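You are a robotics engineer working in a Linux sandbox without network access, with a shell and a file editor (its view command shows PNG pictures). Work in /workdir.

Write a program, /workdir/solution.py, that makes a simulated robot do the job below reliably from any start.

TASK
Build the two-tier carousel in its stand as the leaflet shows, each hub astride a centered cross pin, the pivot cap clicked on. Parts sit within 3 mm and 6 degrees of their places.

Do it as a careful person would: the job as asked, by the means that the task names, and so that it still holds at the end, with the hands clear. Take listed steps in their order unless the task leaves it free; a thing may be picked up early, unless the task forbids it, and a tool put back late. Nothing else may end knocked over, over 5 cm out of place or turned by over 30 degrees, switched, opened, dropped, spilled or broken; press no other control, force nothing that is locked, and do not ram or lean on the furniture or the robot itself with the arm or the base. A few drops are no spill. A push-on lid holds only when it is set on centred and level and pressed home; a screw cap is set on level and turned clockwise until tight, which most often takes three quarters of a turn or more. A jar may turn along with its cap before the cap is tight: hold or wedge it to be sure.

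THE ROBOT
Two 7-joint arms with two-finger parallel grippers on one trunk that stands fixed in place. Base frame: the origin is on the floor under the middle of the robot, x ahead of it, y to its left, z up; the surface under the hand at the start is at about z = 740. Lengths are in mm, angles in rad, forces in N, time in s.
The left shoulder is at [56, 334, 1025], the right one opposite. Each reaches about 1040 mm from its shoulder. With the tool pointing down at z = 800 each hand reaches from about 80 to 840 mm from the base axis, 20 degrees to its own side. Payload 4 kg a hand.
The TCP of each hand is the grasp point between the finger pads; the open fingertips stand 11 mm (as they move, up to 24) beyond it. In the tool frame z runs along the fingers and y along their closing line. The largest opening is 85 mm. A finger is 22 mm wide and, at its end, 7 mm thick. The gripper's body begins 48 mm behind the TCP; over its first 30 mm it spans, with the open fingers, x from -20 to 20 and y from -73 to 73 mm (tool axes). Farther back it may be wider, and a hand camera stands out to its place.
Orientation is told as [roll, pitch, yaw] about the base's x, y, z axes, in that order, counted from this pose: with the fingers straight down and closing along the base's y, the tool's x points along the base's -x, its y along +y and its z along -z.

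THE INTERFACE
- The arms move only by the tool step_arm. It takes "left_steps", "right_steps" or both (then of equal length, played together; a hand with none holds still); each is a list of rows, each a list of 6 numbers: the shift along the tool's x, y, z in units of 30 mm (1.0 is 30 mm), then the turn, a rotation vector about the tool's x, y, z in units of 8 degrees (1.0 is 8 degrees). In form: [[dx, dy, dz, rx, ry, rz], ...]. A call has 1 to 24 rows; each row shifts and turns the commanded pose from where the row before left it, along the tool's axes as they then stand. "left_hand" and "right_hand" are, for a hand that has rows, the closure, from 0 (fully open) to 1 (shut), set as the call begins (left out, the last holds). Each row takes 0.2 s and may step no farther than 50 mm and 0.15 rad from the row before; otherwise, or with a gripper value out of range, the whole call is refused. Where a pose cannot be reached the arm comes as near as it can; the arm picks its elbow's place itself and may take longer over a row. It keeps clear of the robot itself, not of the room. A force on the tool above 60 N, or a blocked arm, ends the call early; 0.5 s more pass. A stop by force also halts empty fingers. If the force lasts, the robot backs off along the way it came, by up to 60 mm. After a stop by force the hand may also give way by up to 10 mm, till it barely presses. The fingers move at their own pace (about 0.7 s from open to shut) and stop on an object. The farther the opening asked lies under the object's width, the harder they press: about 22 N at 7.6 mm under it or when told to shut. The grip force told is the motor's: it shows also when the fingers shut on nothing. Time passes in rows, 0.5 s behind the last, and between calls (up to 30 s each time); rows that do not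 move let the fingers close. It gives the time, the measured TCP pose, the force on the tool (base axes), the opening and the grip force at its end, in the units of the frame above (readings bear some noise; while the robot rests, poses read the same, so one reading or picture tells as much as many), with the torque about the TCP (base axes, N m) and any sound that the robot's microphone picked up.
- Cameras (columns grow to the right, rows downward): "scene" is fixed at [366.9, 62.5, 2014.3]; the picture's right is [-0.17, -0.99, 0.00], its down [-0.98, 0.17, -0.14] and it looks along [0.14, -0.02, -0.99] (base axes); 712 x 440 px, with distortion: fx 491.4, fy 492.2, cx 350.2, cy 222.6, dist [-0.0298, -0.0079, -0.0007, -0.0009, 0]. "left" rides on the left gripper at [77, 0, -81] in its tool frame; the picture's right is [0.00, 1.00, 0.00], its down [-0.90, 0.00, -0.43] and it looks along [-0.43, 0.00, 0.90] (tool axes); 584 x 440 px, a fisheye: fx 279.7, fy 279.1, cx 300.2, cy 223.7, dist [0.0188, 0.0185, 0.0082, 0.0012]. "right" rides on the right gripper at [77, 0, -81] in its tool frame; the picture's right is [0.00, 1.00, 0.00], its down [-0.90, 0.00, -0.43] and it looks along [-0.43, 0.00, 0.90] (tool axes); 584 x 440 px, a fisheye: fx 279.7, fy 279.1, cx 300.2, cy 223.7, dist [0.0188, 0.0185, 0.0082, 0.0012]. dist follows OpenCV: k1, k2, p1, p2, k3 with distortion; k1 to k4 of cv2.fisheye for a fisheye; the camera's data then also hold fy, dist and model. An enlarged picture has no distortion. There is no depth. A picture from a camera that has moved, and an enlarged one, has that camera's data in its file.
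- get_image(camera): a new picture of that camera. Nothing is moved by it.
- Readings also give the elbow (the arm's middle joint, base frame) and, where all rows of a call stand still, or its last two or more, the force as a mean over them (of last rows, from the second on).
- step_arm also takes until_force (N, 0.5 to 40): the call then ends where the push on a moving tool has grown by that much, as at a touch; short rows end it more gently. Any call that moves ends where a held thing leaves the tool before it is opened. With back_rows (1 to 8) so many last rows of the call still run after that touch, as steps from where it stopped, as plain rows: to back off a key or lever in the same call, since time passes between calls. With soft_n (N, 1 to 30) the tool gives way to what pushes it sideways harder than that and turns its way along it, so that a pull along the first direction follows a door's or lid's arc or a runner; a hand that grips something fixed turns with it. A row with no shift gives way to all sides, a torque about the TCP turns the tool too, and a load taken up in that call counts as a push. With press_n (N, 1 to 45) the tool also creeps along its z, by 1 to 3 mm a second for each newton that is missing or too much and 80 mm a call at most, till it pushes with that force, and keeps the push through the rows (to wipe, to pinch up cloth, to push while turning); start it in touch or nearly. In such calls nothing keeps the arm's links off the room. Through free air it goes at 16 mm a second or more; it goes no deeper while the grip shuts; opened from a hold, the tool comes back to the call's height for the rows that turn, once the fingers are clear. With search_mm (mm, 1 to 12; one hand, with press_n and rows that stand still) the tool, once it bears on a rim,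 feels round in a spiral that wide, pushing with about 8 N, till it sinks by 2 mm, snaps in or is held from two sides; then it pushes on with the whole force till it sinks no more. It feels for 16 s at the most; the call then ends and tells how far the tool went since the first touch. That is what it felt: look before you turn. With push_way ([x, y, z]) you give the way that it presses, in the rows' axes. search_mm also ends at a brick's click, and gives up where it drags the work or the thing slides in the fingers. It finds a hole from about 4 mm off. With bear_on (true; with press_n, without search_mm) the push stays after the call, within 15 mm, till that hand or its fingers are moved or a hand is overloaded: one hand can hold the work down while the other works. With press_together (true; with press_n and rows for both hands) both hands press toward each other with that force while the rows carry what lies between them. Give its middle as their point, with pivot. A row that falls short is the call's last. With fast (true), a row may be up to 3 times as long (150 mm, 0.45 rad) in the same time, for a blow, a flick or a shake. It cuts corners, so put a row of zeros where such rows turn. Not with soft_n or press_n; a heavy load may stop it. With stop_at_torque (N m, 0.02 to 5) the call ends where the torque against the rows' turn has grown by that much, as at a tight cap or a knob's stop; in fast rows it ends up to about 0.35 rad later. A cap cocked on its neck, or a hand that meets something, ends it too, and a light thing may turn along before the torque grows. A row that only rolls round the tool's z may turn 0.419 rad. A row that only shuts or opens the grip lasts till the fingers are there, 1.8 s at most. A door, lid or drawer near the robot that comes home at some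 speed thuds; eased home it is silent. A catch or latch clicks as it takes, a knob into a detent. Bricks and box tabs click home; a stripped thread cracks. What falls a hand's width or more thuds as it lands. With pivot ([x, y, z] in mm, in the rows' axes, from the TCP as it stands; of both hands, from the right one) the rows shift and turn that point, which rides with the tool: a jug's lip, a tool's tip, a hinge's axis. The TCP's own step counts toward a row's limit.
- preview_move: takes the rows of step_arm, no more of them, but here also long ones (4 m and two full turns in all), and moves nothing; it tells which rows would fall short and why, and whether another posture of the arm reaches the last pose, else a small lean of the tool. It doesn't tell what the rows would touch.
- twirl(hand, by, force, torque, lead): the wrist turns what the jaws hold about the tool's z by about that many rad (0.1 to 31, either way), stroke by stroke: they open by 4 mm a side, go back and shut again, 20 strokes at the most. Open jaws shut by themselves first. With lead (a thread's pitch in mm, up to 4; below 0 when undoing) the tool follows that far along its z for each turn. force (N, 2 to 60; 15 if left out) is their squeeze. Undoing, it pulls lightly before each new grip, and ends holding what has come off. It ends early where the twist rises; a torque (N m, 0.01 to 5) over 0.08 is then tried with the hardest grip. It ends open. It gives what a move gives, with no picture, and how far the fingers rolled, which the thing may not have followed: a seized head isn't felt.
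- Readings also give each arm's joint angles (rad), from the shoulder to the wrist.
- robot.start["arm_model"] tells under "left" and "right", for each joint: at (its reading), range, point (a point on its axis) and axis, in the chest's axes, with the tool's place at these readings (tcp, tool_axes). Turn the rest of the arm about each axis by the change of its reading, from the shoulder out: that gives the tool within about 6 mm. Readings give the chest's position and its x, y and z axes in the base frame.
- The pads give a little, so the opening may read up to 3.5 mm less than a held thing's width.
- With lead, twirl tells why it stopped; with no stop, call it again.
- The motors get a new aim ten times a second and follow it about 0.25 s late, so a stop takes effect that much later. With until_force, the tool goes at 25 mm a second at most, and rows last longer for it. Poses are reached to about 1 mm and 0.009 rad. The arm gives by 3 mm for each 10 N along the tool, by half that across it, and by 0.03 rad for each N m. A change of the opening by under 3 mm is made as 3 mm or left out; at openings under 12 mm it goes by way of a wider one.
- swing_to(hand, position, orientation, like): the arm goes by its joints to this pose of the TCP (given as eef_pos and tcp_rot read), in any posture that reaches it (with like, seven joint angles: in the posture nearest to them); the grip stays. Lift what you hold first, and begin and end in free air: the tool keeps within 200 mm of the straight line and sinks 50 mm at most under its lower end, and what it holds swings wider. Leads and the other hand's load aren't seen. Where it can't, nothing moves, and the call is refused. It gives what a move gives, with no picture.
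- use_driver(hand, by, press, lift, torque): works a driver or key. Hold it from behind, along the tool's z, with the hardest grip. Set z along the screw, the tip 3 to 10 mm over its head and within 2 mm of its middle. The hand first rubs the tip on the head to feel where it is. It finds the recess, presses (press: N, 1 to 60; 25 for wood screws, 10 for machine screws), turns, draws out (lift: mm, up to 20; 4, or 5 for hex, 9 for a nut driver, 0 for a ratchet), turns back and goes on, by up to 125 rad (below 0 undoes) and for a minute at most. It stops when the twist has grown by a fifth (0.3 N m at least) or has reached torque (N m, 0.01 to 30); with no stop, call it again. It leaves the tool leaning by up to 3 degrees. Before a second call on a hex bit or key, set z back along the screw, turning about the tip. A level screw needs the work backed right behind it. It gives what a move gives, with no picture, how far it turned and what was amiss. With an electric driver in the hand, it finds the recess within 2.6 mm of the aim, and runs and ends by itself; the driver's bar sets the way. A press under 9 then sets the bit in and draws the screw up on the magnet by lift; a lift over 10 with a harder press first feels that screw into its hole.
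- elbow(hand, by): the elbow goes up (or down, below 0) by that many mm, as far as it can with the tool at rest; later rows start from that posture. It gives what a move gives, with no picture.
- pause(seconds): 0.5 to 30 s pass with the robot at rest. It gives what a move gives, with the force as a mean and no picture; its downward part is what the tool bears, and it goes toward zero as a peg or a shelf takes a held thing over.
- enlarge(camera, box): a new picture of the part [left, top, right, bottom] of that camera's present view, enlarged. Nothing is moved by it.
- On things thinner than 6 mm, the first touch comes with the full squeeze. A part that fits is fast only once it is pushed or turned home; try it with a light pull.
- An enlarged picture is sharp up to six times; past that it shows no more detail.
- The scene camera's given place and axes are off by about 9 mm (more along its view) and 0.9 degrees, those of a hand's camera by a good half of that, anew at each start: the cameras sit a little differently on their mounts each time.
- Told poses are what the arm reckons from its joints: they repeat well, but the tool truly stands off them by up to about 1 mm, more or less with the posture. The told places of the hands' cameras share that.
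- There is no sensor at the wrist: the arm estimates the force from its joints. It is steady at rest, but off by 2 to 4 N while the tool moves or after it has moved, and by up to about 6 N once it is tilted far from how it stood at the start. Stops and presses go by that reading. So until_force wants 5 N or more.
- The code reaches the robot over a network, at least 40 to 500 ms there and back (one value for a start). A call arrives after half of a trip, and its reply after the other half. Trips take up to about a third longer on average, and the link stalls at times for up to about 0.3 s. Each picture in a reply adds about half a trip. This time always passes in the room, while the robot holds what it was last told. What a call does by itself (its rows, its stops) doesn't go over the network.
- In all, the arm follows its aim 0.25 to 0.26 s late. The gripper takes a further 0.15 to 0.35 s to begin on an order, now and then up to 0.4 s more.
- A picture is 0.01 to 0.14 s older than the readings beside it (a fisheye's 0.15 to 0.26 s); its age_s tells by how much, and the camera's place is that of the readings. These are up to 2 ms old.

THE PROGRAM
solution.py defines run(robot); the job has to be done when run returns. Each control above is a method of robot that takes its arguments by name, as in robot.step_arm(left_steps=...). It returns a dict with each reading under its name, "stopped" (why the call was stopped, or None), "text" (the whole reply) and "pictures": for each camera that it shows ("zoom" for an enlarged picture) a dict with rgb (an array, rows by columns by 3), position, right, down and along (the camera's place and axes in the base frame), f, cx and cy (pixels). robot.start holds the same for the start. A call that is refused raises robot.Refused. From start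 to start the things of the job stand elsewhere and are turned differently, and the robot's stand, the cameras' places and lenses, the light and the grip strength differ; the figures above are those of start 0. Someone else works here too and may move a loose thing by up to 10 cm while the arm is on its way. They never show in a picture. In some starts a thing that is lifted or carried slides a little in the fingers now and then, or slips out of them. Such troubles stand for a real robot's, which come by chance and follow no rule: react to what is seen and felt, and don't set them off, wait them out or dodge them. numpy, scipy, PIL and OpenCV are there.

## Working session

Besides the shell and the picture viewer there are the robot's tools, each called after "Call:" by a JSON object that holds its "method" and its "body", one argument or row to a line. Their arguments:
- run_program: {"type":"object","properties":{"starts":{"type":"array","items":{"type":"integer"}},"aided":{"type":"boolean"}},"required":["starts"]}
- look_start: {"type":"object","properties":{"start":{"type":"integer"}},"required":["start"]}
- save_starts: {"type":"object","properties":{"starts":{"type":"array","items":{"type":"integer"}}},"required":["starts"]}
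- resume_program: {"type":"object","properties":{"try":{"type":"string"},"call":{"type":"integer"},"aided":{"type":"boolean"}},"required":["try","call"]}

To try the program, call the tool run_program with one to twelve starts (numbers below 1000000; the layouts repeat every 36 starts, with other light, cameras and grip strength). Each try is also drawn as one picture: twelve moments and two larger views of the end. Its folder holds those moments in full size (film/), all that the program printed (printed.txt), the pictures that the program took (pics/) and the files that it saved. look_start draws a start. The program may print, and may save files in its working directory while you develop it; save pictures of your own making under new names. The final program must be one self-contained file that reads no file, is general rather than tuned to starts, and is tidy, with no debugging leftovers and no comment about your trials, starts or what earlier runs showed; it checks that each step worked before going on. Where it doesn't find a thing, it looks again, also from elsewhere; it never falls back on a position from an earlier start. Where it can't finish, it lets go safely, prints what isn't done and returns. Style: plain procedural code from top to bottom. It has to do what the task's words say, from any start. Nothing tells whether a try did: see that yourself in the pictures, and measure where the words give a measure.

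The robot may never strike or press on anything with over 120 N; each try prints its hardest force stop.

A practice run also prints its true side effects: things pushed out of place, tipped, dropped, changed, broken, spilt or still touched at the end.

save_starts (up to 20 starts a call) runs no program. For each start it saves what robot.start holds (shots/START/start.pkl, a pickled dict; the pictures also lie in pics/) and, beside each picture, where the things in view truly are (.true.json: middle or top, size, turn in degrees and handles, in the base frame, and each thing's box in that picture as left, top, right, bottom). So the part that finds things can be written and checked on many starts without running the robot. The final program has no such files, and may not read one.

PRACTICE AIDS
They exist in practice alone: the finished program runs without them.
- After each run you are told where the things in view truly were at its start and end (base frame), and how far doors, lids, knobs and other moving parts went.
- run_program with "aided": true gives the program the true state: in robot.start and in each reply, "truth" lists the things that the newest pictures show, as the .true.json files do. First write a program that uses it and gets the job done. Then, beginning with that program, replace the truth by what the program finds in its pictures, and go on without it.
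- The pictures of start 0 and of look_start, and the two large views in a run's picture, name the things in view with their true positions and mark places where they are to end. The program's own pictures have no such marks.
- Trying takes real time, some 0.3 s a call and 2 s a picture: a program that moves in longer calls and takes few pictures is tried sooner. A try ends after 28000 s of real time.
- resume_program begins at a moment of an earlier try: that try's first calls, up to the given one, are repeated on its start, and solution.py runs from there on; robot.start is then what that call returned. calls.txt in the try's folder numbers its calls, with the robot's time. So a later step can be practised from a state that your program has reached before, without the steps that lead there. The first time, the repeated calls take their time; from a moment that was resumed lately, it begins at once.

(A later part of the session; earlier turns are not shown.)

Call:
{"method": "run_program", "body": {
  "starts": [0,8,11,2]
}}

```text
start 0: the program ran to its end; ended at 233 s after 131 calls; force stops 0; side effects: car pole is still touched; picture: runs/015_start0/film.png
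truly, at the start (base frame, mm): carousel stand middle [530.0, 46.0, 768.0], turned 164.0 degrees; carousel pole middle [823.0, -237.0, 781.0], turned 3.0 degrees; cross pin middle [723.0, -421.0, 775.0], turned -87.0 degrees; tray hub middle [731.0, -125.0, 778.0], turned -87.0 degrees; carousel tray middle [481.0, 442.0, 753.0], turned -121.0 degrees; tray partition middle [765.0, 486.0, 771.0], turned 0.0 degrees; tray partition middle [765.0, 450.0, 771.0], turned 0.0 degrees; tray partition middle [765.0, 414.0, 771.0], turned 0.0 degrees; tray partition middle [765.0, 378.0, 771.0], turned 0.0 degrees; retaining collar middle [740.0, -271.0, 769.0], turned -87.0 degrees; cross pin middle [763.0, -418.0, 775.0], turned -87.0 degrees; tray hub middle [736.0, -197.0, 778.0], turned -87.0 degrees; carousel tray middle [481.0, -360.0, 753.0], turned 20.0 degrees; tray partition middle [765.0, 342.0, 771.0], turned 0.0 degrees; tray partition middle [765.0, 306.0, 771.0], turned 0.0 degrees; tray partition middle [765.0, 270.0, 771.0], turned 0.0 degrees
truly, at the end (base frame, mm): carousel stand middle [530.0, 46.0, 768.0], turned 164.0 degrees; carousel pole middle [530.0, 45.0, 917.0], turned 73.0 degrees; cross pin middle [724.0, -420.0, 775.0], turned -87.0 degrees; tray hub middle [731.0, -125.0, 778.0], turned -87.0 degrees; carousel tray middle [481.0, 442.0, 753.0], turned -121.0 degrees; tray partition middle [765.0, 486.0, 771.0], turned 0.0 degrees; tray partition middle [765.0, 450.0, 771.0], turned 0.0 degrees; tray partition middle [765.0, 414.0, 771.0], turned 0.0 degrees; tray partition middle [765.0, 378.0, 771.0], turned 0.0 degrees; retaining collar middle [740.0, -271.0, 769.0], turned -87.0 degrees; cross pin middle [763.0, -418.0, 775.0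], turned -87.0 degrees; tray hub middle [736.0, -197.0, 778.0], turned -87.0 degrees; carousel tray middle [481.0, -360.0, 753.0], turned 20.0 degrees; tray partition middle [765.0, 342.0, 771.0], turned 0.0 degrees; tray partition middle [765.0, 306.0, 771.0], turned 0.0 degrees; tray partition middle [765.0, 270.0, 771.0], turned 0.0 degrees
pole the pole does not go home

start 8: the program ran to its end; ended at 474 s after 322 calls; force stops 0; side effects: none; picture: runs/015_start8/film.png
truly, at the start (base frame, mm): carousel stand middle [333.0, -160.0, 768.0], turned 5.0 degrees; carousel pole middle [657.0, -441.0, 781.0], turned -2.0 degrees; cross pin middle [541.0, -615.0, 775.0], turned -92.0 degrees; tray hub middle [576.0, -321.0, 778.0], turned -92.0 degrees; carousel tray middle [342.0, 200.0, 753.0], turned -170.0 degrees; tray partition middle [621.0, 286.0, 771.0], turned -2.0 degrees; tray partition middle [620.0, 250.0, 771.0], turned -2.0 degrees; tray partition middle [619.0, 214.0, 771.0], turned -2.0 degrees; tray partition middle [617.0, 178.0, 771.0], turned -2.0 degrees; retaining collar middle [571.0, -468.0, 769.0], turned -92.0 degrees; cross pin middle [581.0, -616.0, 775.0], turned -92.0 degrees; tray hub middle [573.0, -394.0, 778.0], turned -92.0 degrees; carousel tray middle [354.0, -420.0, 753.0], turned 87.0 degrees; tray partition middle [616.0, 142.0, 771.0], turned -2.0 degrees; tray partition middle [615.0, 106.0, 771.0], turned -2.0 degrees; tray partition middle [614.0, 70.0, 771.0], turned -2.0 degrees
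truly, at the end (base frame, mm): carousel stand middle [333.0, -160.0, 768.0], turned 5.0 degrees; carousel pole middle [334.0, -160.0, 913.0], turned 5.0 degrees; tray hub middle [334.0, -160.0, 849.0], turned -85.0 degrees; carousel tray middle [334.0, -160.0, 860.0], turned 5.0 degrees; tray partition middle [621.0, 286.0, 771.0], turned -2.0 degrees; tray partition middle [620.0, 250.0, 771.0], turned -2.0 degrees; tray partition middle [619.0, 214.0, 771.0], turned -2.0 degrees; tray partition middle [617.0, 178.0, 771.0], turned -2.0 degrees; retaining collar middle [571.0, -468.0, 769.0], turned -92.0 degrees; cross pin middle [581.0, -616.0, 775.0], turned -92.0 degrees; tray hub middle [573.0, -394.0, 778.0], turned -92.0 degrees; carousel tray middle [354.0, -420.0, 753.0], turned 87.0 degrees; tray partition middle [616.0, 142.0, 771.0], turned -2.0 degrees; tray partition middle [615.0, 106.0, 771.0], turned -2.0 degrees; tray partition middle [614.0, 70.0, 771.0], turned -2.0 degrees; tray partition middle [613.0, 34.0, 771.0], turned -2.0 degrees
partition 1 there is no free way for the left arm

start 11: the program ran to its end; ended at 358 s after 228 calls; force stops 0; side effects: car hub1 is still touched; picture: runs/015_start11/film.png
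truly, at the start (base frame, mm): carousel stand middle [477.0, -11.0, 768.0], turned -19.0 degrees; carousel pole middle [788.0, -320.0, 781.0], turned -2.0 degrees; cross pin middle [673.0, -494.0, 775.0], turned -92.0 degrees; tray hub middle [706.0, -200.0, 778.0], turned -92.0 degrees; carousel tray middle [415.0, 324.0, 753.0], turned -160.0 degrees; tray partition middle [747.0, 383.0, 771.0], turned -7.0 degrees; tray partition middle [742.0, 348.0, 771.0], turned -7.0 degrees; tray partition middle [737.0, 312.0, 771.0], turned -7.0 degrees; tray partition middle [733.0, 276.0, 771.0], turned -7.0 degrees; retaining collar middle [702.0, -347.0, 769.0], turned -92.0 degrees; cross pin middle [713.0, -495.0, 775.0], turned -92.0 degrees; tray hub middle [704.0, -273.0, 778.0], turned -92.0 degrees; carousel tray middle [444.0, -404.0, 753.0], turned -159.0 degrees; tray partition middle [728.0, 240.0, 771.0], turned -7.0 degrees; tray partition middle [724.0, 205.0, 771.0], turned -7.0 degrees; tray partition middle [719.0, 169.0, 771.0], turned -7.0 degrees
truly, at the end (base frame, mm): carousel stand middle [477.0, -11.0, 768.0], turned -19.0 degrees; carousel pole middle [477.0, -11.0, 913.0], turned 71.0 degrees; cross pin middle [477.0, -11.0, 835.0], turned 72.0 degrees; tray hub middle [721.0, -198.0, 778.0], turned -90.0 degrees; carousel tray middle [415.0, 324.0, 753.0], turned -160.0 degrees; tray partition middle [747.0, 383.0, 771.0], turned -7.0 degrees; tray partition middle [742.0, 348.0, 771.0], turned -7.0 degrees; tray partition middle [737.0, 312.0, 771.0], turned -7.0 degrees; tray partition middle [733.0, 276.0, 771.0], turned -7.0 degrees; retaining collar middle [702.0, -347.0, 769.0], turned -92.0 degrees; cross pin middle [713.0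, -495.0, 775.0], turned -92.0 degrees; tray hub middle [704.0, -273.0, 778.0], turned -92.0 degrees; carousel tray middle [444.0, -404.0, 753.0], turned -159.0 degrees; tray partition middle [728.0, 240.0, 771.0], turned -7.0 degrees; tray partition middle [724.0, 205.0, 771.0], turned -7.0 degrees; tray partition middle [719.0, 169.0, 771.0], turned -7.0 degrees
hub 1 the fingers missed the hub 1

start 2: the program ran to its end; ended at 883 s after 644 calls; force stops 0; side effects: none; picture: runs/015_start2/film.png
truly, at the start (base frame, mm): carousel stand middle [364.0, -95.0, 768.0], turned -41.0 degrees; carousel pole middle [671.0, -375.0, 781.0], turned -5.0 degrees; cross pin middle [545.0, -542.0, 775.0], turned -95.0 degrees; tray hub middle [597.0, -250.0, 778.0], turned -95.0 degrees; carousel tray middle [335.0, 274.0, 753.0], turned 125.0 degrees; tray partition middle [615.0, 336.0, 771.0], turned 0.0 degrees; tray partition middle [615.0, 300.0, 771.0], turned 0.0 degrees; tray partition middle [615.0, 264.0, 771.0], turned 0.0 degrees; tray partition middle [615.0, 228.0, 771.0], turned 0.0 degrees; retaining collar middle [584.0, -397.0, 769.0], turned -95.0 degrees; cross pin middle [585.0, -546.0, 775.0], turned -95.0 degrees; tray hub middle [590.0, -323.0, 778.0], turned -95.0 degrees; carousel tray middle [340.0, -408.0, 753.0], turned -91.0 degrees; tray partition middle [615.0, 192.0, 771.0], turned 0.0 degrees; tray partition middle [615.0, 156.0, 771.0], turned 0.0 degrees; tray partition middle [615.0, 120.0, 771.0], turned 0.0 degrees
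truly, at the end (base frame, mm): carousel stand middle [364.0, -95.0, 768.0], turned -41.0 degrees; carousel pole middle [364.0, -95.0, 913.0], turned 49.0 degrees; cross pin middle [364.0, -95.0, 835.0], turned -131.0 degrees; tray hub middle [364.0, -95.0, 849.0], turned -41.0 degrees; carousel tray middle [364.0, -95.0, 860.0], turned 139.0 degrees; tray partition middle [312.0, -157.0, 876.0], turned -131.0 degrees; tray partition middle [416.0, -36.0, 876.0], turned 49.0 degrees; tray partition middle [426.0, -148.0, 876.0], turned -41.0 degrees; tray partition middle [304.0, -44.0, 876.0], turned 139.0 degrees; retaining collar middle [364.0, -95.0, 910.0], turned -46.0 degrees; cross pin middle [283.0, -146.0, 854.0], turned -164.0 degrees; tray hub middle [590.0, -323.0, 778.0], turned -95.0 degrees; carousel tray middle [340.0, -408.0, 753.0], turned -91.0 degrees; tray partition middle [615.0, 192.0, 771.0], turned 0.0 degrees; tray partition middle [615.0, 156.0, 771.0], turned 0.0 degrees; tray partition middle [615.0, 120.0, 771.0], turned 0.0 degrees
pin 2 the pin 2 is not seen in its place
```

```bash
cd /workdir; ls; ls runs | tail -20; wc -l src/*.py dev/*.py
```

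```text
dev
pics
runs
shots
solution.py
src
start0
010_start2
010_start6
010_start8
010_start9
011_start0
011_start11
011_start2
011_start8
012_start0
012_start11
012_start2
012_start8
013_start11
013_start19
013_start8
014_start11
015_start0
015_start11
015_start2
015_start8
  180 src/a_base.py
  142 src/b_vision.py
  268 src/c_arms.py
  188 src/d_find.py
  308 src/e_handle.py
    9 dev/build.py
   39 dev/cal.py
   50 dev/cal2.py
   19 dev/cal3.py
   26 dev/dims.py
   44 dev/dims2.py
   29 dev/dv.py
   46 dev/env.py
    8 dev/fits.py
   38 dev/ft.py
  107 dev/lib0.py
   53 dev/log.py
   17 dev/mont.py
    7 dev/r_a.py
   14 dev/r_b.py
   20 dev/r_dims.py
   15 dev/r_survey.py
   17 dev/r_x.py
 1644 total
```

```bash
cd /workdir; cat src/a_base.py src/b_vision.py
```

```text
"""Builds the two-tier corner carousel as its leaflet shows.

Lengths are in mm and angles in rad. A pose is a 4 x 4 matrix in the base frame. Every part is
found with the hand cameras, which are calibrated first, by fitting a model of its edges.
"""
import math
from functools import lru_cache, reduce
from itertools import combinations, product

import cv2
import numpy as np
from numpy.linalg import inv, norm
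from scipy.optimize import least_squares
from scipy.sparse.csgraph import dijkstra
from scipy.spatial import cKDTree
from scipy.spatial.transform import Rotation

# ---------------------------------------------------------------- poses

QUARTER = math.pi / 2


def shift(x=0.0, y=0.0, z=0.0):
    pose = np.eye(4)
    pose[:3, 3] = x, y, z
    return pose


def turn(x=0.0, y=0.0, z=0.0):
    pose = np.eye(4)
    pose[:3, :3] = Rotation.from_rotvec([x, y, z]).as_matrix()
    return pose


def nudge(six):
    return shift(*six[:3]) @ turn(*six[3:])


def gap(a, b):
    """Shift and turn from pose a to pose b, in the axes of a."""
    d = inv(a) @ b
    return np.r_[d[:3, 3], Rotation.from_matrix(d[:3, :3]).as_rotvec()]


def carry(pose, points):
    return np.asarray(points, float) @ pose[:3, :3].T + pose[:3, 3]


def unit(v):
    return v / np.maximum(norm(v, axis=-1, keepdims=True), 1e-9)


def heading(pose):
    return math.atan2(pose[1, 0], pose[0, 0])


def lean(tilt):
    """The fingers point down and, by tilt, ahead along x; the camera trails behind them."""
    return turn(y=-tilt) @ np.diag([-1.0, 1.0, -1.0, 1.0])


# ---------------------------------------------------------------- the parts

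TABLE_Z, FOAM_Z, SOCKET_Z = 740.0, 760.0, 796.0
FOOT, POLE_TOP, POLE_R, HOLES = 44.0, 279.0, 9.5, (39.0, 187.5)
HUB_SLOT, HUB_FLANGE, HUB_TOP, TRAY_FLOOR, TRAY_TOP, SLOT_R = 6.4, 16.5, 36.0, 3.8, 26.0, 79.4
PIN_HALF, CAP_BORE, CAP_TOP = 33.0, 7.0, 30.0
SAMPLES = 7


def pieces(curve, length, size):
    """Cuts a curve, given over 0..1, into short runs of sample points."""
    count = max(1, round(length / size))
    return curve((np.arange(count)[:, None] + np.linspace(0.05, 0.95, SAMPLES)) / count)


def line(a, b, outward=(0, 0, 0), fillet=0.0, size=7.0):
    """A straight edge; a rounded one lies a little inside the sharp corner."""
    a, b, outward = np.array(a, float), np.array(b, float), unit(np.array(outward, float))
    trim = unit(b - a) * fillet
    a, b = a + trim - 0.414 * fillet * outward, b - trim - 0.414 * fillet * outward
    return [(run, outward, fillet) for run in pieces(lambda t: a + t[..., None] * (b - a), norm(b - a), size)]


def loop(curve, length, size):
    runs = pieces(lambda t: np.stack(np.broadcast_arrays(*curve(2 * math.pi * t)), -1), length, size)
    return [(run, np.zeros(3), 0.0) for run in runs]


def ring(radius, z, size=7.0):
    return loop(lambda a: (radius * np.cos(a), radius * np.sin(a), z), 6.3 * radius, min(size, 0.6 * radius))


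def fourfold(edges):
    turns = [turn(z=k * QUARTER) for k in range(4)]
    return [(carry(t, run), carry(t, outward), fillet) for t in turns for run, outward, fillet in edges]


def block(low, high, fillet, size=7.0):
    edges = []
    for axis in range(3):
        for first, second in ((0, 0), (0, 1), (1, 0), (1, 1)):
            side = np.roll([0.5, first, second], axis)
            a = np.where(side == 1, high, low).astype(float)
            b = np.where(side == 0, low, high).astype(float)
            edges += line(a, b, 2 * side - 1, fillet, size)
    return edges


def square_hole(half, z, fillet):
    return fourfold(line((half, -half, z), (half, half, z), (-1, 0, 1), fillet))


def cross_hole(z, side):
    return loop(lambda a: (side * np.sqrt(POLE_R ** 2 - (3.2 * np.cos(a)) ** 2), 3.2 * np.cos(a), z + 3.2 * np.sin(a)), 20, 1.7)


def solid(boxes=(), tubes=()):
    """A body of boxes (low corner, high corner) and of tubes round z (inner radius, outer radius, from, to)."""
    return dict(boxes=boxes, tubes=tubes, size=max(norm(np.abs(box).max(0)) for box in [*boxes, *[[t[1:]] for t in tubes]]))


def distance(shape, pose, points):
    """How far the points lie outside a body."""
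    x, y, z = np.moveaxis(carry(inv(pose), points), -1, 0)
    radius = np.hypot(x, y)
    sides = [(a[0] - x, x - b[0], a[1] - y, y - b[1], a[2] - z, z - b[2]) for a, b in shape["boxes"]]
    sides += [((inner or -outer) - radius, radius - outer, bottom - z, z - top) for inner, outer, bottom, top in shape["tubes"]]
    return reduce(np.minimum, [reduce(np.maximum, side) for side in sides])


def skin(shape, pitch):
    """Points all over a body."""
    def spaced(a, b):
        return np.linspace(a, b, math.ceil((b - a) / pitch) + 1)
    points = [(x, y, z) for a, b in shape["boxes"] for x, y, z in product(*map(spaced, a, b))
              if x in (a[0], b[0]) or y in (a[1], b[1]) or z in (a[2], b[2])]
    for inner, outer, bottom, top in shape["tubes"]:
        points += [(r * math.cos(s / r), r * math.sin(s / r), z)
                   for r in spaced(inner or outer, outer) for s in spaced(0, 6 * r) for z in spaced(bottom, top)]
    return np.array(points)


def model(edges, barrels=(), boxes=(), tubes=()):
    """A body with its edges. A barrel (radius, from, to) is a full tube that shows two side lines."""
    runs, outward, fillet = (np.array(column) for column in zip(*edges))
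    shape = solid(boxes, [*tubes, *[(0, *barrel) for barrel in barrels]])
    return dict(shape, runs=runs, outward=outward, fillet=fillet, barrels=barrels, skin=skin(shape, 16))


SOCKET_BOX = ((-20, -20, -20), (20, 20, 0))
FOOT_BOX = ((-6.7, -6.7, -FOOT), (6.7, 6.7, 0))
HUB_BOX = ((-15, -15, HUB_FLANGE), (15, 15, HUB_TOP))
BOSS_BOX = ((-22, -22, TRAY_FLOOR), (22, 22, TRAY_TOP))
PLATE_BOX = ((-56.5, -2.5, -25), (56.5, 2.5, 25))
RIB_BOXES = [((x, y - 1.65, TRAY_FLOOR), (x + 8.9, y + 1.65, TRAY_TOP)) for x in (22, 127.9) for y in (-4.27, 4.27)]
MODELS = {
    "socket": model(block(*SOCKET_BOX, 1.0) + square_hole(6.85, 0, 1.0), boxes=[SOCKET_BOX, ((-90, -90, -56), (90, 90, -20))]),
    "pole": model(block(*FOOT_BOX, 1.0) + ring(POLE_R, 0, 3) + ring(POLE_R - 1.5, POLE_TOP, 3) + ring(POLE_R, POLE_TOP - 1.5, 3)
                  + [e for z in HOLES for side in (-1, 1) for e in cross_hole(z, side)],
                  barrels=[(POLE_R, 0, POLE_TOP - 1.5)], boxes=[FOOT_BOX]),
    "pin": model(ring(2, -33) + ring(2, 33) + ring(3, -31) + ring(3, 31), barrels=[(3, -31, 31)]),
    "hub": model(block(*HUB_BOX, 1.0) + ring(9.75, HUB_TOP) + ring(28, HUB_FLANGE) + ring(28, HUB_SLOT),
                 barrels=[(28, HUB_SLOT, HUB_FLANGE)], boxes=[HUB_BOX]),
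    "tray": model(block(*BOSS_BOX, 1.0) + square_hole(15.1, TRAY_TOP, 1.0) + ring(140.9, TRAY_TOP, 14) + ring(136.7, TRAY_TOP, 14)
                  + fourfold([e for box in RIB_BOXES for e in block(*box, 1.0, 9) if norm(e[0][-1] - e[0][0]) > 3]),
                  boxes=[BOSS_BOX], tubes=[(136.7, 140.9, 0, TRAY_TOP), (15, 140, 0, TRAY_FLOOR)]),
    "partition": model(block(*PLATE_BOX, 1.0), boxes=[PLATE_BOX]),
    "collar": model(ring(29, 0) + ring(29, 4) + ring(16, 4) + ring(16, 18) + ring(10.3, 18), barrels=[(29, 0, 4), (16, 4, 18)]),
    "cap": model(ring(13.5, 0) + ring(13.5, 18) + ring(4.5, 18) + ring(4.5, 29) + ring(3.5, 30),
                 barrels=[(13.5, 0, 18), (4.5, 18, 29)]),
}
FOCUS = dict(socket=((0, 0, -5), 45), pole=((0, 0, 15), 85), pin=((0, 0, 0), 48), hub=((0, 0, 18), 48), tray=((0, 0, 12), 65),
             partition=((0, 0, 10), 80), collar=((0, 0, 9), 45), cap=((0, 0, 15), 35))


def focus(kind, pose):
    """The middle and the radius of the ball that holds a part's telling features."""
    point, radius = FOCUS[kind]
    return carry(pose, point), radius


# ---------------------------------------------------------------- fitting a part to pictures

MOUNT = np.array([[0, -0.9028, -0.43, 77], [1, 0, 0, 0], [0, -0.43, 0.9028, -81], [0, 0, 0, 1]])
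mount_error = {}


def camera_pose(view):
    return view["tool"] @ MOUNT @ nudge(mount_error[view["hand"]])


def project(view, points):
    """Pixels of the points, and their depths."""
    local = carry(inv(camera_pose(view)), points)
    depth = np.maximum(local[..., 2], 1.0)
    return local[..., :2] / depth[..., None] * view["f"] + view["centre"], depth


def sample(image, pixels):
    pixels = pixels.astype(np.float32)
    return cv2.remap(image, pixels[..., 0], pixels[..., 1], cv2.INTER_LINEAR, borderMode=cv2.BORDER_REPLICATE)


def in_picture(view, pixels):
    return np.all((pixels > 2) & (pixels < np.array(view["image"].shape[1::-1]) - 3), axis=-1)


def fingertip(width):
    """How far the fingertips stand beyond the TCP."""
    return 24.3 - 13.3 * ((width - 6) / 79) ** 2


def gripper_shape(width):
    tip, half, span = fingertip(width), width / 2, 64 + width / 8.5
    finger = [((-11, half, tip - 6), (11, half + 7, tip)), ((-11, half, tip - 39), (11, half + 14, tip - 6)),
              ((-20, half, -55), (20, half + 30, tip - 39))]
    mirrored = [((a[0], -b[1], a[2]), (b[0], -a[1], b[2])) for a, b in finger]
    return solid(finger + mirrored + [((-20, -span, -105), (20, span, -50))])


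@lru_cache(None)
def hand_skin(width):
    behind = solid([((-53, -15, -117), (-29, 15, -79)), ((0, -48, -166), (76, 48, -128))], [(0, 38, -128, -95)])
    camera = product(((62, -88), (73, -83), (84, -78), (90, -90), (96, -101), (75, -111)), (-13, 0, 13))
    return np.vstack([skin(gripper_shape(width), 15), skin(behind, 17), [(x, y, z) for (x, z), y in camera]])


def hidden(shape, pose, eye, points, margin):
    """Which of the points a body, grown by the margin, hides from the eye."""
    steps = np.cumsum(np.linspace(0.8, 3.0, 110))
    rays = points[..., None, :] + unit(eye - points)[..., None, :] * steps[:, None]
    return np.any((distance(shape, pose, rays) < margin) & (steps < norm(eye - points, axis=-1)[..., None]), axis=-1)


def visible_edges(kind, pose, view, others):
    """Runs of edge points of a part that this view should show, in the base frame."""
    shape, eye = MODELS[kind], camera_pose(view)[:3, 3]
    local_eye = carry(inv(pose), eye)
    runs, outward = shape["runs"], shape["outward"]
    along, sight = unit(runs[:, -1] - runs[:, 0]), local_eye - runs[:, SAMPLES // 2]
    sight = unit(sight - along * np.sum(sight * along, 1, keepdims=True))
    facing = np.sum(outward * sight, 1, keepdims=True)
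    rim = np.where(facing < 0.707, unit(outward - facing * sight) - outward, 0)
    runs = (runs + (shape["fillet"][:, None] * rim)[:, None])[facing[:, 0] > -0.7]
    for radius, bottom, top in shape["barrels"]:
        half = math.acos(min(1.0, radius / max(norm(local_eye[:2]), 1e-6)))
        for angle in math.atan2(local_eye[1], local_eye[0]) + np.array([-half, half]):
            x, y = radius * math.cos(angle), radius * math.sin(angle)
            runs = np.concatenate([runs, [edge[0] for edge in line((x, y, bottom), (x, y, top))]])
    runs = carry(pose, runs)
    pixels, depth = project(view, runs)
    shown = norm(pixels[:, -1] - pixels[:, 0], axis=1) * depth[:, 0] / view["f"] / norm(runs[:, -1] - runs[:, 0], axis=1)
    runs = runs[np.all(in_picture(view, pixels), 1) & (shown > 0.2) & (runs[:, SAMPLES // 2, 2] > view["floor"])]
    blockers = [(shape, pose, -0.5), (gripper_shape(view["width"]), view["tool"], 1.0)]
    for blocker, where, margin in blockers + [(MODELS[name], where, 0.5) for name, where in [*others, *view["load"]]]:
        runs = runs[~np.any(hidden(blocker, where, eye, runs[:, [0, -1]], margin), 1)]
    return runs


def edge_candidates(view, runs, basis, reach):
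    """For each run: how a nudge in the basis moves it across itself, and the clearest image edges beside it (mm)."""
    pixels, depth = project(view, runs)
    scale = view["f"] / depth[:, SAMPLES // 2]
    across = unit(np.gradient(pixels, axis=1))[..., ::-1] * [1, -1]
    middle = carry(inv(basis), runs[:, SAMPLES // 2])
    jacobian = np.stack([np.sum((project(view, carry(basis @ nudge(step), middle))[0] - pixels[:, SAMPLES // 2])
                                * across[:, SAMPLES // 2], 1) for step in np.eye(6) * 1e-4], 1) / 1e-4 / scale[:, None]
    blur = max(1.1, np.median(scale) * max(0.15, reach / 30))
    pitch = blur / np.median(scale) / 1.5
    offsets = np.arange(-math.ceil(reach / pitch) - 2, math.ceil(reach / pitch) + 3) * pitch
    grid = pixels[:, :, None] + across[:, :, None] * (offsets * scale[:, None, None])[..., None]
    colour = sample(cv2.GaussianBlur(view["image"], (0, 0), blur), grid.reshape(-1, len(offsets), 2))
    slope = 3.75 * np.gradient(colour.reshape(*grid.shape[:3], 3), axis=2)
    contrast = np.sqrt(np.mean(slope.mean(1) ** 2, -1))
    clarity = contrast ** 2 / (contrast ** 2 + 0.7 * slope.var(1).mean(-1) + 0.04 ** 2)
    before, here, after = contrast[:, :-2], contrast[:, 1:-1], contrast[:, 2:]
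    usable = (here > before) & (here >= after) & in_picture(view, grid[:, SAMPLES // 2, 1:-1])
    strength = np.where(usable, clarity[:, 1:-1] * (0.7 + 0.3 * here / (here + 0.15)), 0)
    place = offsets[1:-1] + pitch * np.clip(0.5 * (before - after) / np.minimum(before - 2 * here + after, -1e-9), -0.5, 0.5)
    best = np.argsort(-strength, axis=1)[:, :6]
    return jacobian, np.take_along_axis(place, best, 1), np.take_along_axis(strength, best, 1)


def fit(kind, guess, views, spread, basis=None, others=()):
    """The pose of a part that best explains the views, and the share of its edges that are seen there.

    spread says how far the guess may be off along and about the axes of the basis, which is the part itself if none is given.
    """
    basis = guess if basis is None else basis
    spread, local, x = np.array(spread, float), inv(basis) @ guess, np.zeros(6)
    random = np.random.default_rng(0)
    finest = max(0.25, 0.6 * min(project(view, guess[:3, 3])[1] / view["f"] for view in views))
    start = float(np.clip(max(spread[:3].max(), 25 * spread[3:].max()) / 2, 2 * finest, 4.0))
    for stage, tolerance in enumerate(np.geomspace(start, finest, 4)):
        here = basis @ nudge(x)
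        reach = max(1.5, 6 * tolerance)
        found = [(view, visible_edges(kind, here @ local, view, others)) for view in views]
        found = [edge_candidates(view, runs, here, reach) for view, runs in found if len(runs)]
        if sum(len(f[0]) for f in found) < 6:
            return guess, 0.0
        jacobian, place, strength = (np.concatenate(column) for column in zip(*found))
        jacobian, start_at = jacobian * spread, x / spread

        def agreement(steps):
            miss = (steps @ jacobian.T)[..., None].astype(np.float32) - place.astype(np.float32)
            return strength * np.exp(-0.5 * (miss / tolerance) ** 2)

        def best_of(steps):
            return steps[np.argmax(agreement(steps).max(-1).sum(-1) - 0.3 * np.sum((start_at + steps) ** 2, -1))]

        step = best_of(np.vstack([np.zeros(6), random.normal(0, tolerance / start, (600 if stage == 0 else 150, 6))]))
        for direction in np.linalg.svd(jacobian, full_matrices=False)[2]:
            span = min(2.5, reach / max(np.abs(jacobian @ direction).max(), 1e-6))
            step = best_of(step + np.linspace(-span, span, 31)[:, None] * direction)
        for _ in range(8):
            match = agreement(step)
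            weight = match.max(1) / (2 * tolerance) ** 2
            target = place[np.arange(len(place)), match.argmax(1)]
            step = np.linalg.solve(jacobian.T * weight @ jacobian + np.eye(6), jacobian.T @ (weight * target) - start_at)
        x = gap(basis, here @ nudge(step * spread))
    return basis @ nudge(x) @ local, float(np.mean(agreement(step).max(1)))
```

```bash
cd /workdir; cat src/c_arms.py
```

```text
# ---------------------------------------------------------------- talking to the robot

HANDS = ("right", "left")
ROW_UNITS = np.array([30.0] * 3 + [math.radians(8)] * 3)
session, now, aim, opening = {}, {}, {}, {}
parts, held, fitted, chosen = {}, {}, {}, {}


class Trouble(Exception):
    """A step did not go as it should."""


def kind_of(name):
    return name.split()[0]


def other_hand(hand):
    return HANDS[hand == "right"]


def call(control, **arguments):
    now.update(getattr(session["robot"], control)(**arguments))
    session["at rest"] = control in ("pause", "enlarge")
    return now["stopped"]


def rest():
    if not session["at rest"]:
        call("pause", seconds=0.5)


def tool(hand):
    pose = shift(*now[hand + "_eef_pos"])
    pose[:3, :3] = Rotation.from_euler("xyz", now[hand + "_tcp_rot"]).as_matrix()
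    return pose @ lean(0)


def joints(hand):
    return np.array(now[hand + "_joint angles"], float)


def move(hand, goal, pace=25.0, **options):
    """Takes the tool straight to a pose, by at most pace mm a row. Returns why it stopped short, if it did."""
    start, way = aim[hand], gap(aim[hand], goal)
    count = max(1, math.ceil(norm(way[:3]) / pace), math.ceil(norm(way[3:]) / 0.1))
    poses = [start @ nudge(way * k / count) for k in range(count + 1)]
    rows = [(gap(a, b) / ROW_UNITS).tolist() for a, b in zip(poses, poses[1:])]
    for first in range(0, count, 24):
        stopped = call("step_arm", **{hand + "_steps": rows[first:first + 24]}, **options)
        if stopped:
            aim[hand] = start @ nudge(way * np.clip(gap(start, tool(hand))[:3] @ way[:3] / max(way[:3] @ way[:3], 1e-6), 0, 1))
            return stopped
    aim[hand] = goal
    return None


def settle(hand, goal):
    """Takes the tool to a pose, and makes up for it where the arm sags."""
    move(hand, goal, 10)
    for _ in range(2):
        rest()
        miss = goal[:3, 3] - tool(hand)[:3, 3]
        if norm(miss) < 1.0:
            break
        move(hand, shift(*(miss - 0.4 * unit(miss))) @ goal)
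        aim[hand] = goal


def grip(hand, width):
    opening[hand] = width
    call("step_arm", **{hand + "_steps": [[0.0] * 6], hand + "_hand": 1 - width / 85})


def look(hand, point, radius, floor=0.0):
    """An enlarged picture of the ball round a point; edges below the floor are taken as hidden."""
    rest()
    lens = session["lenses"][hand]
    ray = carry(inv(tool(hand) @ MOUNT @ nudge(mount_error[hand])), point)
    middle = [lens["cx"], lens["cy"]] + lens["f"] * math.atan2(norm(ray[:2]), ray[2]) * unit(ray[:2])
    half = np.clip(lens["f"] * math.atan(radius / norm(ray)), 48, 170)
    corner = np.clip(middle - half, 0, np.array(lens["rgb"].shape[1::-1]) - 2 * half)
    call("enlarge", camera=hand, box=[int(v) for v in np.r_[corner, corner + 2 * half]])
    picture, where = now["pictures"]["zoom"], tool(hand)
    axes = np.transpose([picture["right"], picture["down"], picture["along"]])
    where[:3, :3] = Rotation.from_matrix(axes @ MOUNT[:3, :3].T).as_matrix()
    return dict(hand=hand, tool=where, width=now[hand + "_width"], f=picture["f"], centre=np.array([picture["cx"], picture["cy"]]),
                image=np.log(picture["rgb"].astype(np.float32) + 12), floor=floor,
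                load=[(kind_of(held[hand][0]), where @ held[hand][1])] if hand in held else [])


# ---------------------------------------------------------------- planning the arms' ways

ARM_RADIUS = 52.0
TRUNK = solid([((-400, -120, 0), (0, 120, 2000)), ((0, -390, 0), (115, -275, 1060)), ((0, 275, 0), (115, 390, 1060))])
LEAFLET = solid([((0, -1000, 0), (500, 1000, 330))])
arms, furniture = {}, [(TRUNK, np.eye(4))]


def learn_arm(hand, start):
    told = start["arm_model"][hand]
    chest = shift(*start["chest position"])
    chest[:3, :3] = np.transpose(start["chest axes"])
    points, axes = carry(chest, told["point"]), unit(np.array(told["axis"]) @ chest[:3, :3].T)
    twists = np.zeros((7, 4, 4))
    twists[:, :3, :3] = np.cross(np.eye(3), axes[:, None])
    twists[:, :3, 3] = np.cross(points, axes)
    end = shift(*told["tcp"])
    end[:3, :3] = Rotation.from_matrix(np.transpose(told["tool_axes"])).as_matrix()
    arms[hand] = dict(at=np.array(told["at"]), range=np.array(told["range"]), points=points, axes=axes, twists=twists, tool=chest @ end)


def forward(hand, q):
    """Tool poses, joint places and joint axes for a batch of joint angles."""
    arm = arms[hand]
    angle = (np.atleast_2d(q) - arm["at"])[..., None, None]
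    frames = np.eye(4) + np.sin(angle) * arm["twists"] + (1 - np.cos(angle)) * (arm["twists"] @ arm["twists"])
    for joint in range(1, 7):
        frames[:, joint] = frames[:, joint - 1] @ frames[:, joint]
    points, axes = (np.einsum("njab,jb->nja", frames[..., :3, :3], arm[key]) for key in ("points", "axes"))
    return frames[:, -1] @ arm["tool"], points + frames[..., :3, 3], axes


def solve(hand, q, goals, rounds):
    """Joint angles near q for the goals, with the elbow up, and whether they reach them."""
    readiness = np.array([1, 1, 1, 1, 2, 2, 6])
    for _ in range(rounds):
        poses, points, axes = forward(hand, q)
        twist = Rotation.from_matrix(goals[:, :3, :3] @ poses[:, :3, :3].transpose(0, 2, 1)).as_rotvec()
        error = np.c_[(goals[:, :3, 3] - poses[:, :3, 3]) / 300, twist]
        effect = np.concatenate([np.cross(axes, poses[:, None, :3, 3] - points) / 300, axes], 2)
        eased = effect * readiness[:, None]
        step = (eased @ np.linalg.solve(effect.transpose(0, 2, 1) @ eased + 2e-3 * np.eye(6), error[..., None]))[..., 0]
        q = q + step / np.maximum(1, 1.5 * np.abs(step).max(1, keepdims=True))
        q[:, [1, 3]] = np.maximum(q[:, [1, 3]], [-0.6, 0.05])
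    return q, norm(error, axis=1) < 0.004


def arm_spine(points):
    """Points along the middle of the upper arm, the forearm and the wrist."""
    ends = np.stack([points[:, 2], points[:, 3], points[:, 5], points[:, 5] + 1.05 * (points[:, 6] - points[:, 5])], 1)
    share = np.linspace(0, 1, 8)[:, None, None]
    return (ends[:, None, :-1] * (1 - share) + ends[:, None, 1:] * share).reshape(len(points), -1, 3)


def clearance(hand, q, width, load=None, skip=(), floor=FOAM_Z):
    """For each posture, how near the arm, the hand and its load (name, pose in the hand) come to anything else."""
    poses, points, _ = forward(hand, q)
    body = hand_skin(width)
    if load:
        body = np.vstack([body, carry(load[1], MODELS[kind_of(load[0])]["skin"])])
    spine = arm_spine(points)
    cloud = np.concatenate([spine, body @ poses[:, :3, :3].transpose(0, 2, 1) + poses[:, None, :3, 3]], 1)
    free = cloud[..., 2] - floor
    things = [(MODELS[kind_of(name)], pose) for name, pose in parts.items() if name not in skip]
    for shape, pose in furniture + things:
        near = np.abs(cloud - pose[:3, 3]).max(-1) < shape["size"] + 2 * ARM_RADIUS
        free[near] = np.minimum(free[near], distance(shape, pose, cloud[near]))
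    other = other_hand(hand)
    if other not in skip:
        wrist = carry(tool(other), [(0, 0, -20), (0, 0, -75), (40, 0, -115)])
        other_spine = np.vstack([arm_spine(forward(other, joints(other))[1])[0], wrist])
        free = np.minimum(free, cKDTree(other_spine).query(cloud)[0] - 1.5 * ARM_RADIUS)
    free[:, :spine.shape[1]] -= ARM_RADIUS
    return free.min(1)


def postures(hand, ways, width, skip=(), floor=FOAM_Z):
    """For each way (tool poses passed in turn): the best posture to begin it in, and its ease, 0 if there is none."""
    ways, arm = np.array(ways), arms[hand]
    swivel = np.tile([-1.0, -0.5, 0, 0.5, 1.0], len(ways))
    goals = np.repeat(ways, 5, 0)
    wrist = goals[:, 0, :3, 3] - 309 * goals[:, 0, :3, 2] - arm["points"][1]
    q = np.tile([0, 0.7, 0, 1.4, 0, 1.0, 0], (len(goals), 1))
    q[:, 0], q[:, 2] = arm["axes"][0, 2] * np.arctan2(wrist[:, 1], wrist[:, 0]) + swivel, 0.8 * swivel
    q = (solve(hand, q, goals[:, 0], 16)[0] + math.pi) % (2 * math.pi) - math.pi
    passed, margin = [], np.full(len(q), 0.4)
    for goal in goals.transpose(1, 0, 2, 3):
        q, reached = solve(hand, q, goal, 6)
        limits = np.minimum(q - arm["range"][:, 0], arm["range"][:, 1] - q).min(1)
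        margin = np.min([margin, limits - 0.08, q[:, 3] - 0.3, np.abs(q[:, 5]) + 0.05, np.where(reached, 1, -1)], 0)
        passed.append(q)
    ease = np.maximum(margin / 0.4, 0)
    if ease.any():
        room = np.min([clearance(hand, q[ease > 0], width, None, (*skip, other_hand(hand)), floor) for q in passed], 0)
        ease[ease > 0] *= np.clip(room / 15, 0, 1) ** 0.5
    ease *= np.exp(-0.1 * np.abs(swivel) - 0.08 * np.abs(passed[0] - joints(hand)).max(1))
    best = ease.reshape(-1, 5).argmax(1) + 5 * np.arange(len(ways))
    return passed[0][best], ease[best]


def route(hand, goal):
    """Postures that lead to the goal posture by straight joint moves that touch nothing."""
    random = np.random.default_rng(0)
    ends = np.array([joints(hand), goal])
    share = np.r_[np.repeat([0, 1], 4), random.uniform(0, 1, 60)][:, None]
    lift = np.r_[np.outer([50, 120, 220, 330] * 2, [0, 0, 1]), random.uniform([-160, -130, 0], [60, 130, 380], (60, 3))]
    between = ends[0] + share * (ends[1] - ends[0])
    poses = forward(hand, between)[0]
    poses[:, :3, 3] += lift
    nodes = np.vstack([ends, solve(hand, between, poses, 10)[0]])
    room = clearance(hand, nodes, opening[hand], held.get(hand))
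    limits = arms[hand]["range"]
    usable = (room > 30) & np.all((nodes > limits[:, 0] + 0.05) & (nodes < limits[:, 1] - 0.05), 1) & (nodes[:, 3] > 0.3)
    usable[:2] = True
    nodes, room = nodes[usable], room[usable]
    apart = np.abs(nodes[:, None] - nodes)
    cost = 0.5 + apart.max(-1) + 0.3 * apart[..., :4].sum(-1)
    cleared = set()
    while True:
        before, path = dijkstra(cost, indices=1, return_predecessors=True)[1], [0]
        if before[0] < 0:
            raise Trouble("there is no free way for the %s arm" % hand)
        while path[-1] != 1:
            path.append(before[path[-1]])
        legs = [leg for leg in zip(path, path[1:]) if leg not in cleared]
        if not legs:
            return nodes[path[1:]]
        a, b = legs[0]
        q = np.linspace(nodes[a], nodes[b], 4 + int(apart[a, b] @ [35, 35, 25, 25, 15, 15, 6]))
        places = forward(hand, q)[0][:, :3, 3]
        direct = norm(places - np.linspace(places[0], places[-1], len(q)), axis=1).max() < 150
        direct &= places[:, 2].min() > places[[0, -1], 2].min() - 35
        if direct and clearance(hand, q, opening[hand], held.get(hand)).min() > min(24, room[a] - 3, room[b] - 3):
            cleared.add((a, b))
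        else:
            cost[a, b] = cost[b, a] = 0


def swing(hand, posture, goal=None, splits=4):
    """One straight joint move. A long one, or one that the arm refuses, is made in halves."""
    pose = forward(hand, posture)[0][0] if goal is None else goal
    if np.abs(posture - joints(hand)).max() < 1.8 or not splits:
        angles = Rotation.from_matrix((pose @ lean(0))[:3, :3]).as_euler("xyz")
        try:
            stopped = call("swing_to", hand=hand, position=pose[:3, 3].tolist(), orientation=angles.tolist(), like=posture.tolist())
        except session["robot"].Refused:
            if not splits:
                raise Trouble("the %s arm refuses its way" % hand)
        else:
            aim[hand] = tool(hand) if stopped else pose
            if stopped:
                raise Trouble("the %s arm was stopped on its way: %s" % (hand, stopped))
            return
    swing(hand, (joints(hand) + posture) / 2, None, splits - 1)
    swing(hand, posture, goal, splits - 1)


def travel(hand, goal, posture):
    """Swings the arm to a tool pose, round whatever is in the way."""
    for node in route(hand, posture)[:-1]:
        swing(hand, node)
    swing(hand, posture, goal)


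def begin(hand, ways, liking=1.0):
    """Takes the tool to the start of the easiest of these ways, and returns that way's number."""
    q, ease = postures(hand, ways, opening[hand])
    best = np.argmax(ease * liking)
    if ease[best] <= 0:
        raise Trouble("a place is out of the %s arm's reach" % hand)
    travel(hand, ways[best][0], q[best])
    return best


def park(hand):
    place = shift(300, 520 if hand == "left" else -520, 1080)
    if norm(tool(hand)[:3, 3] - place[:3, 3]) > 20:
        begin(hand, [[place @ turn(z=k * math.pi / 4) @ lean(0)] for k in range(8)])
```

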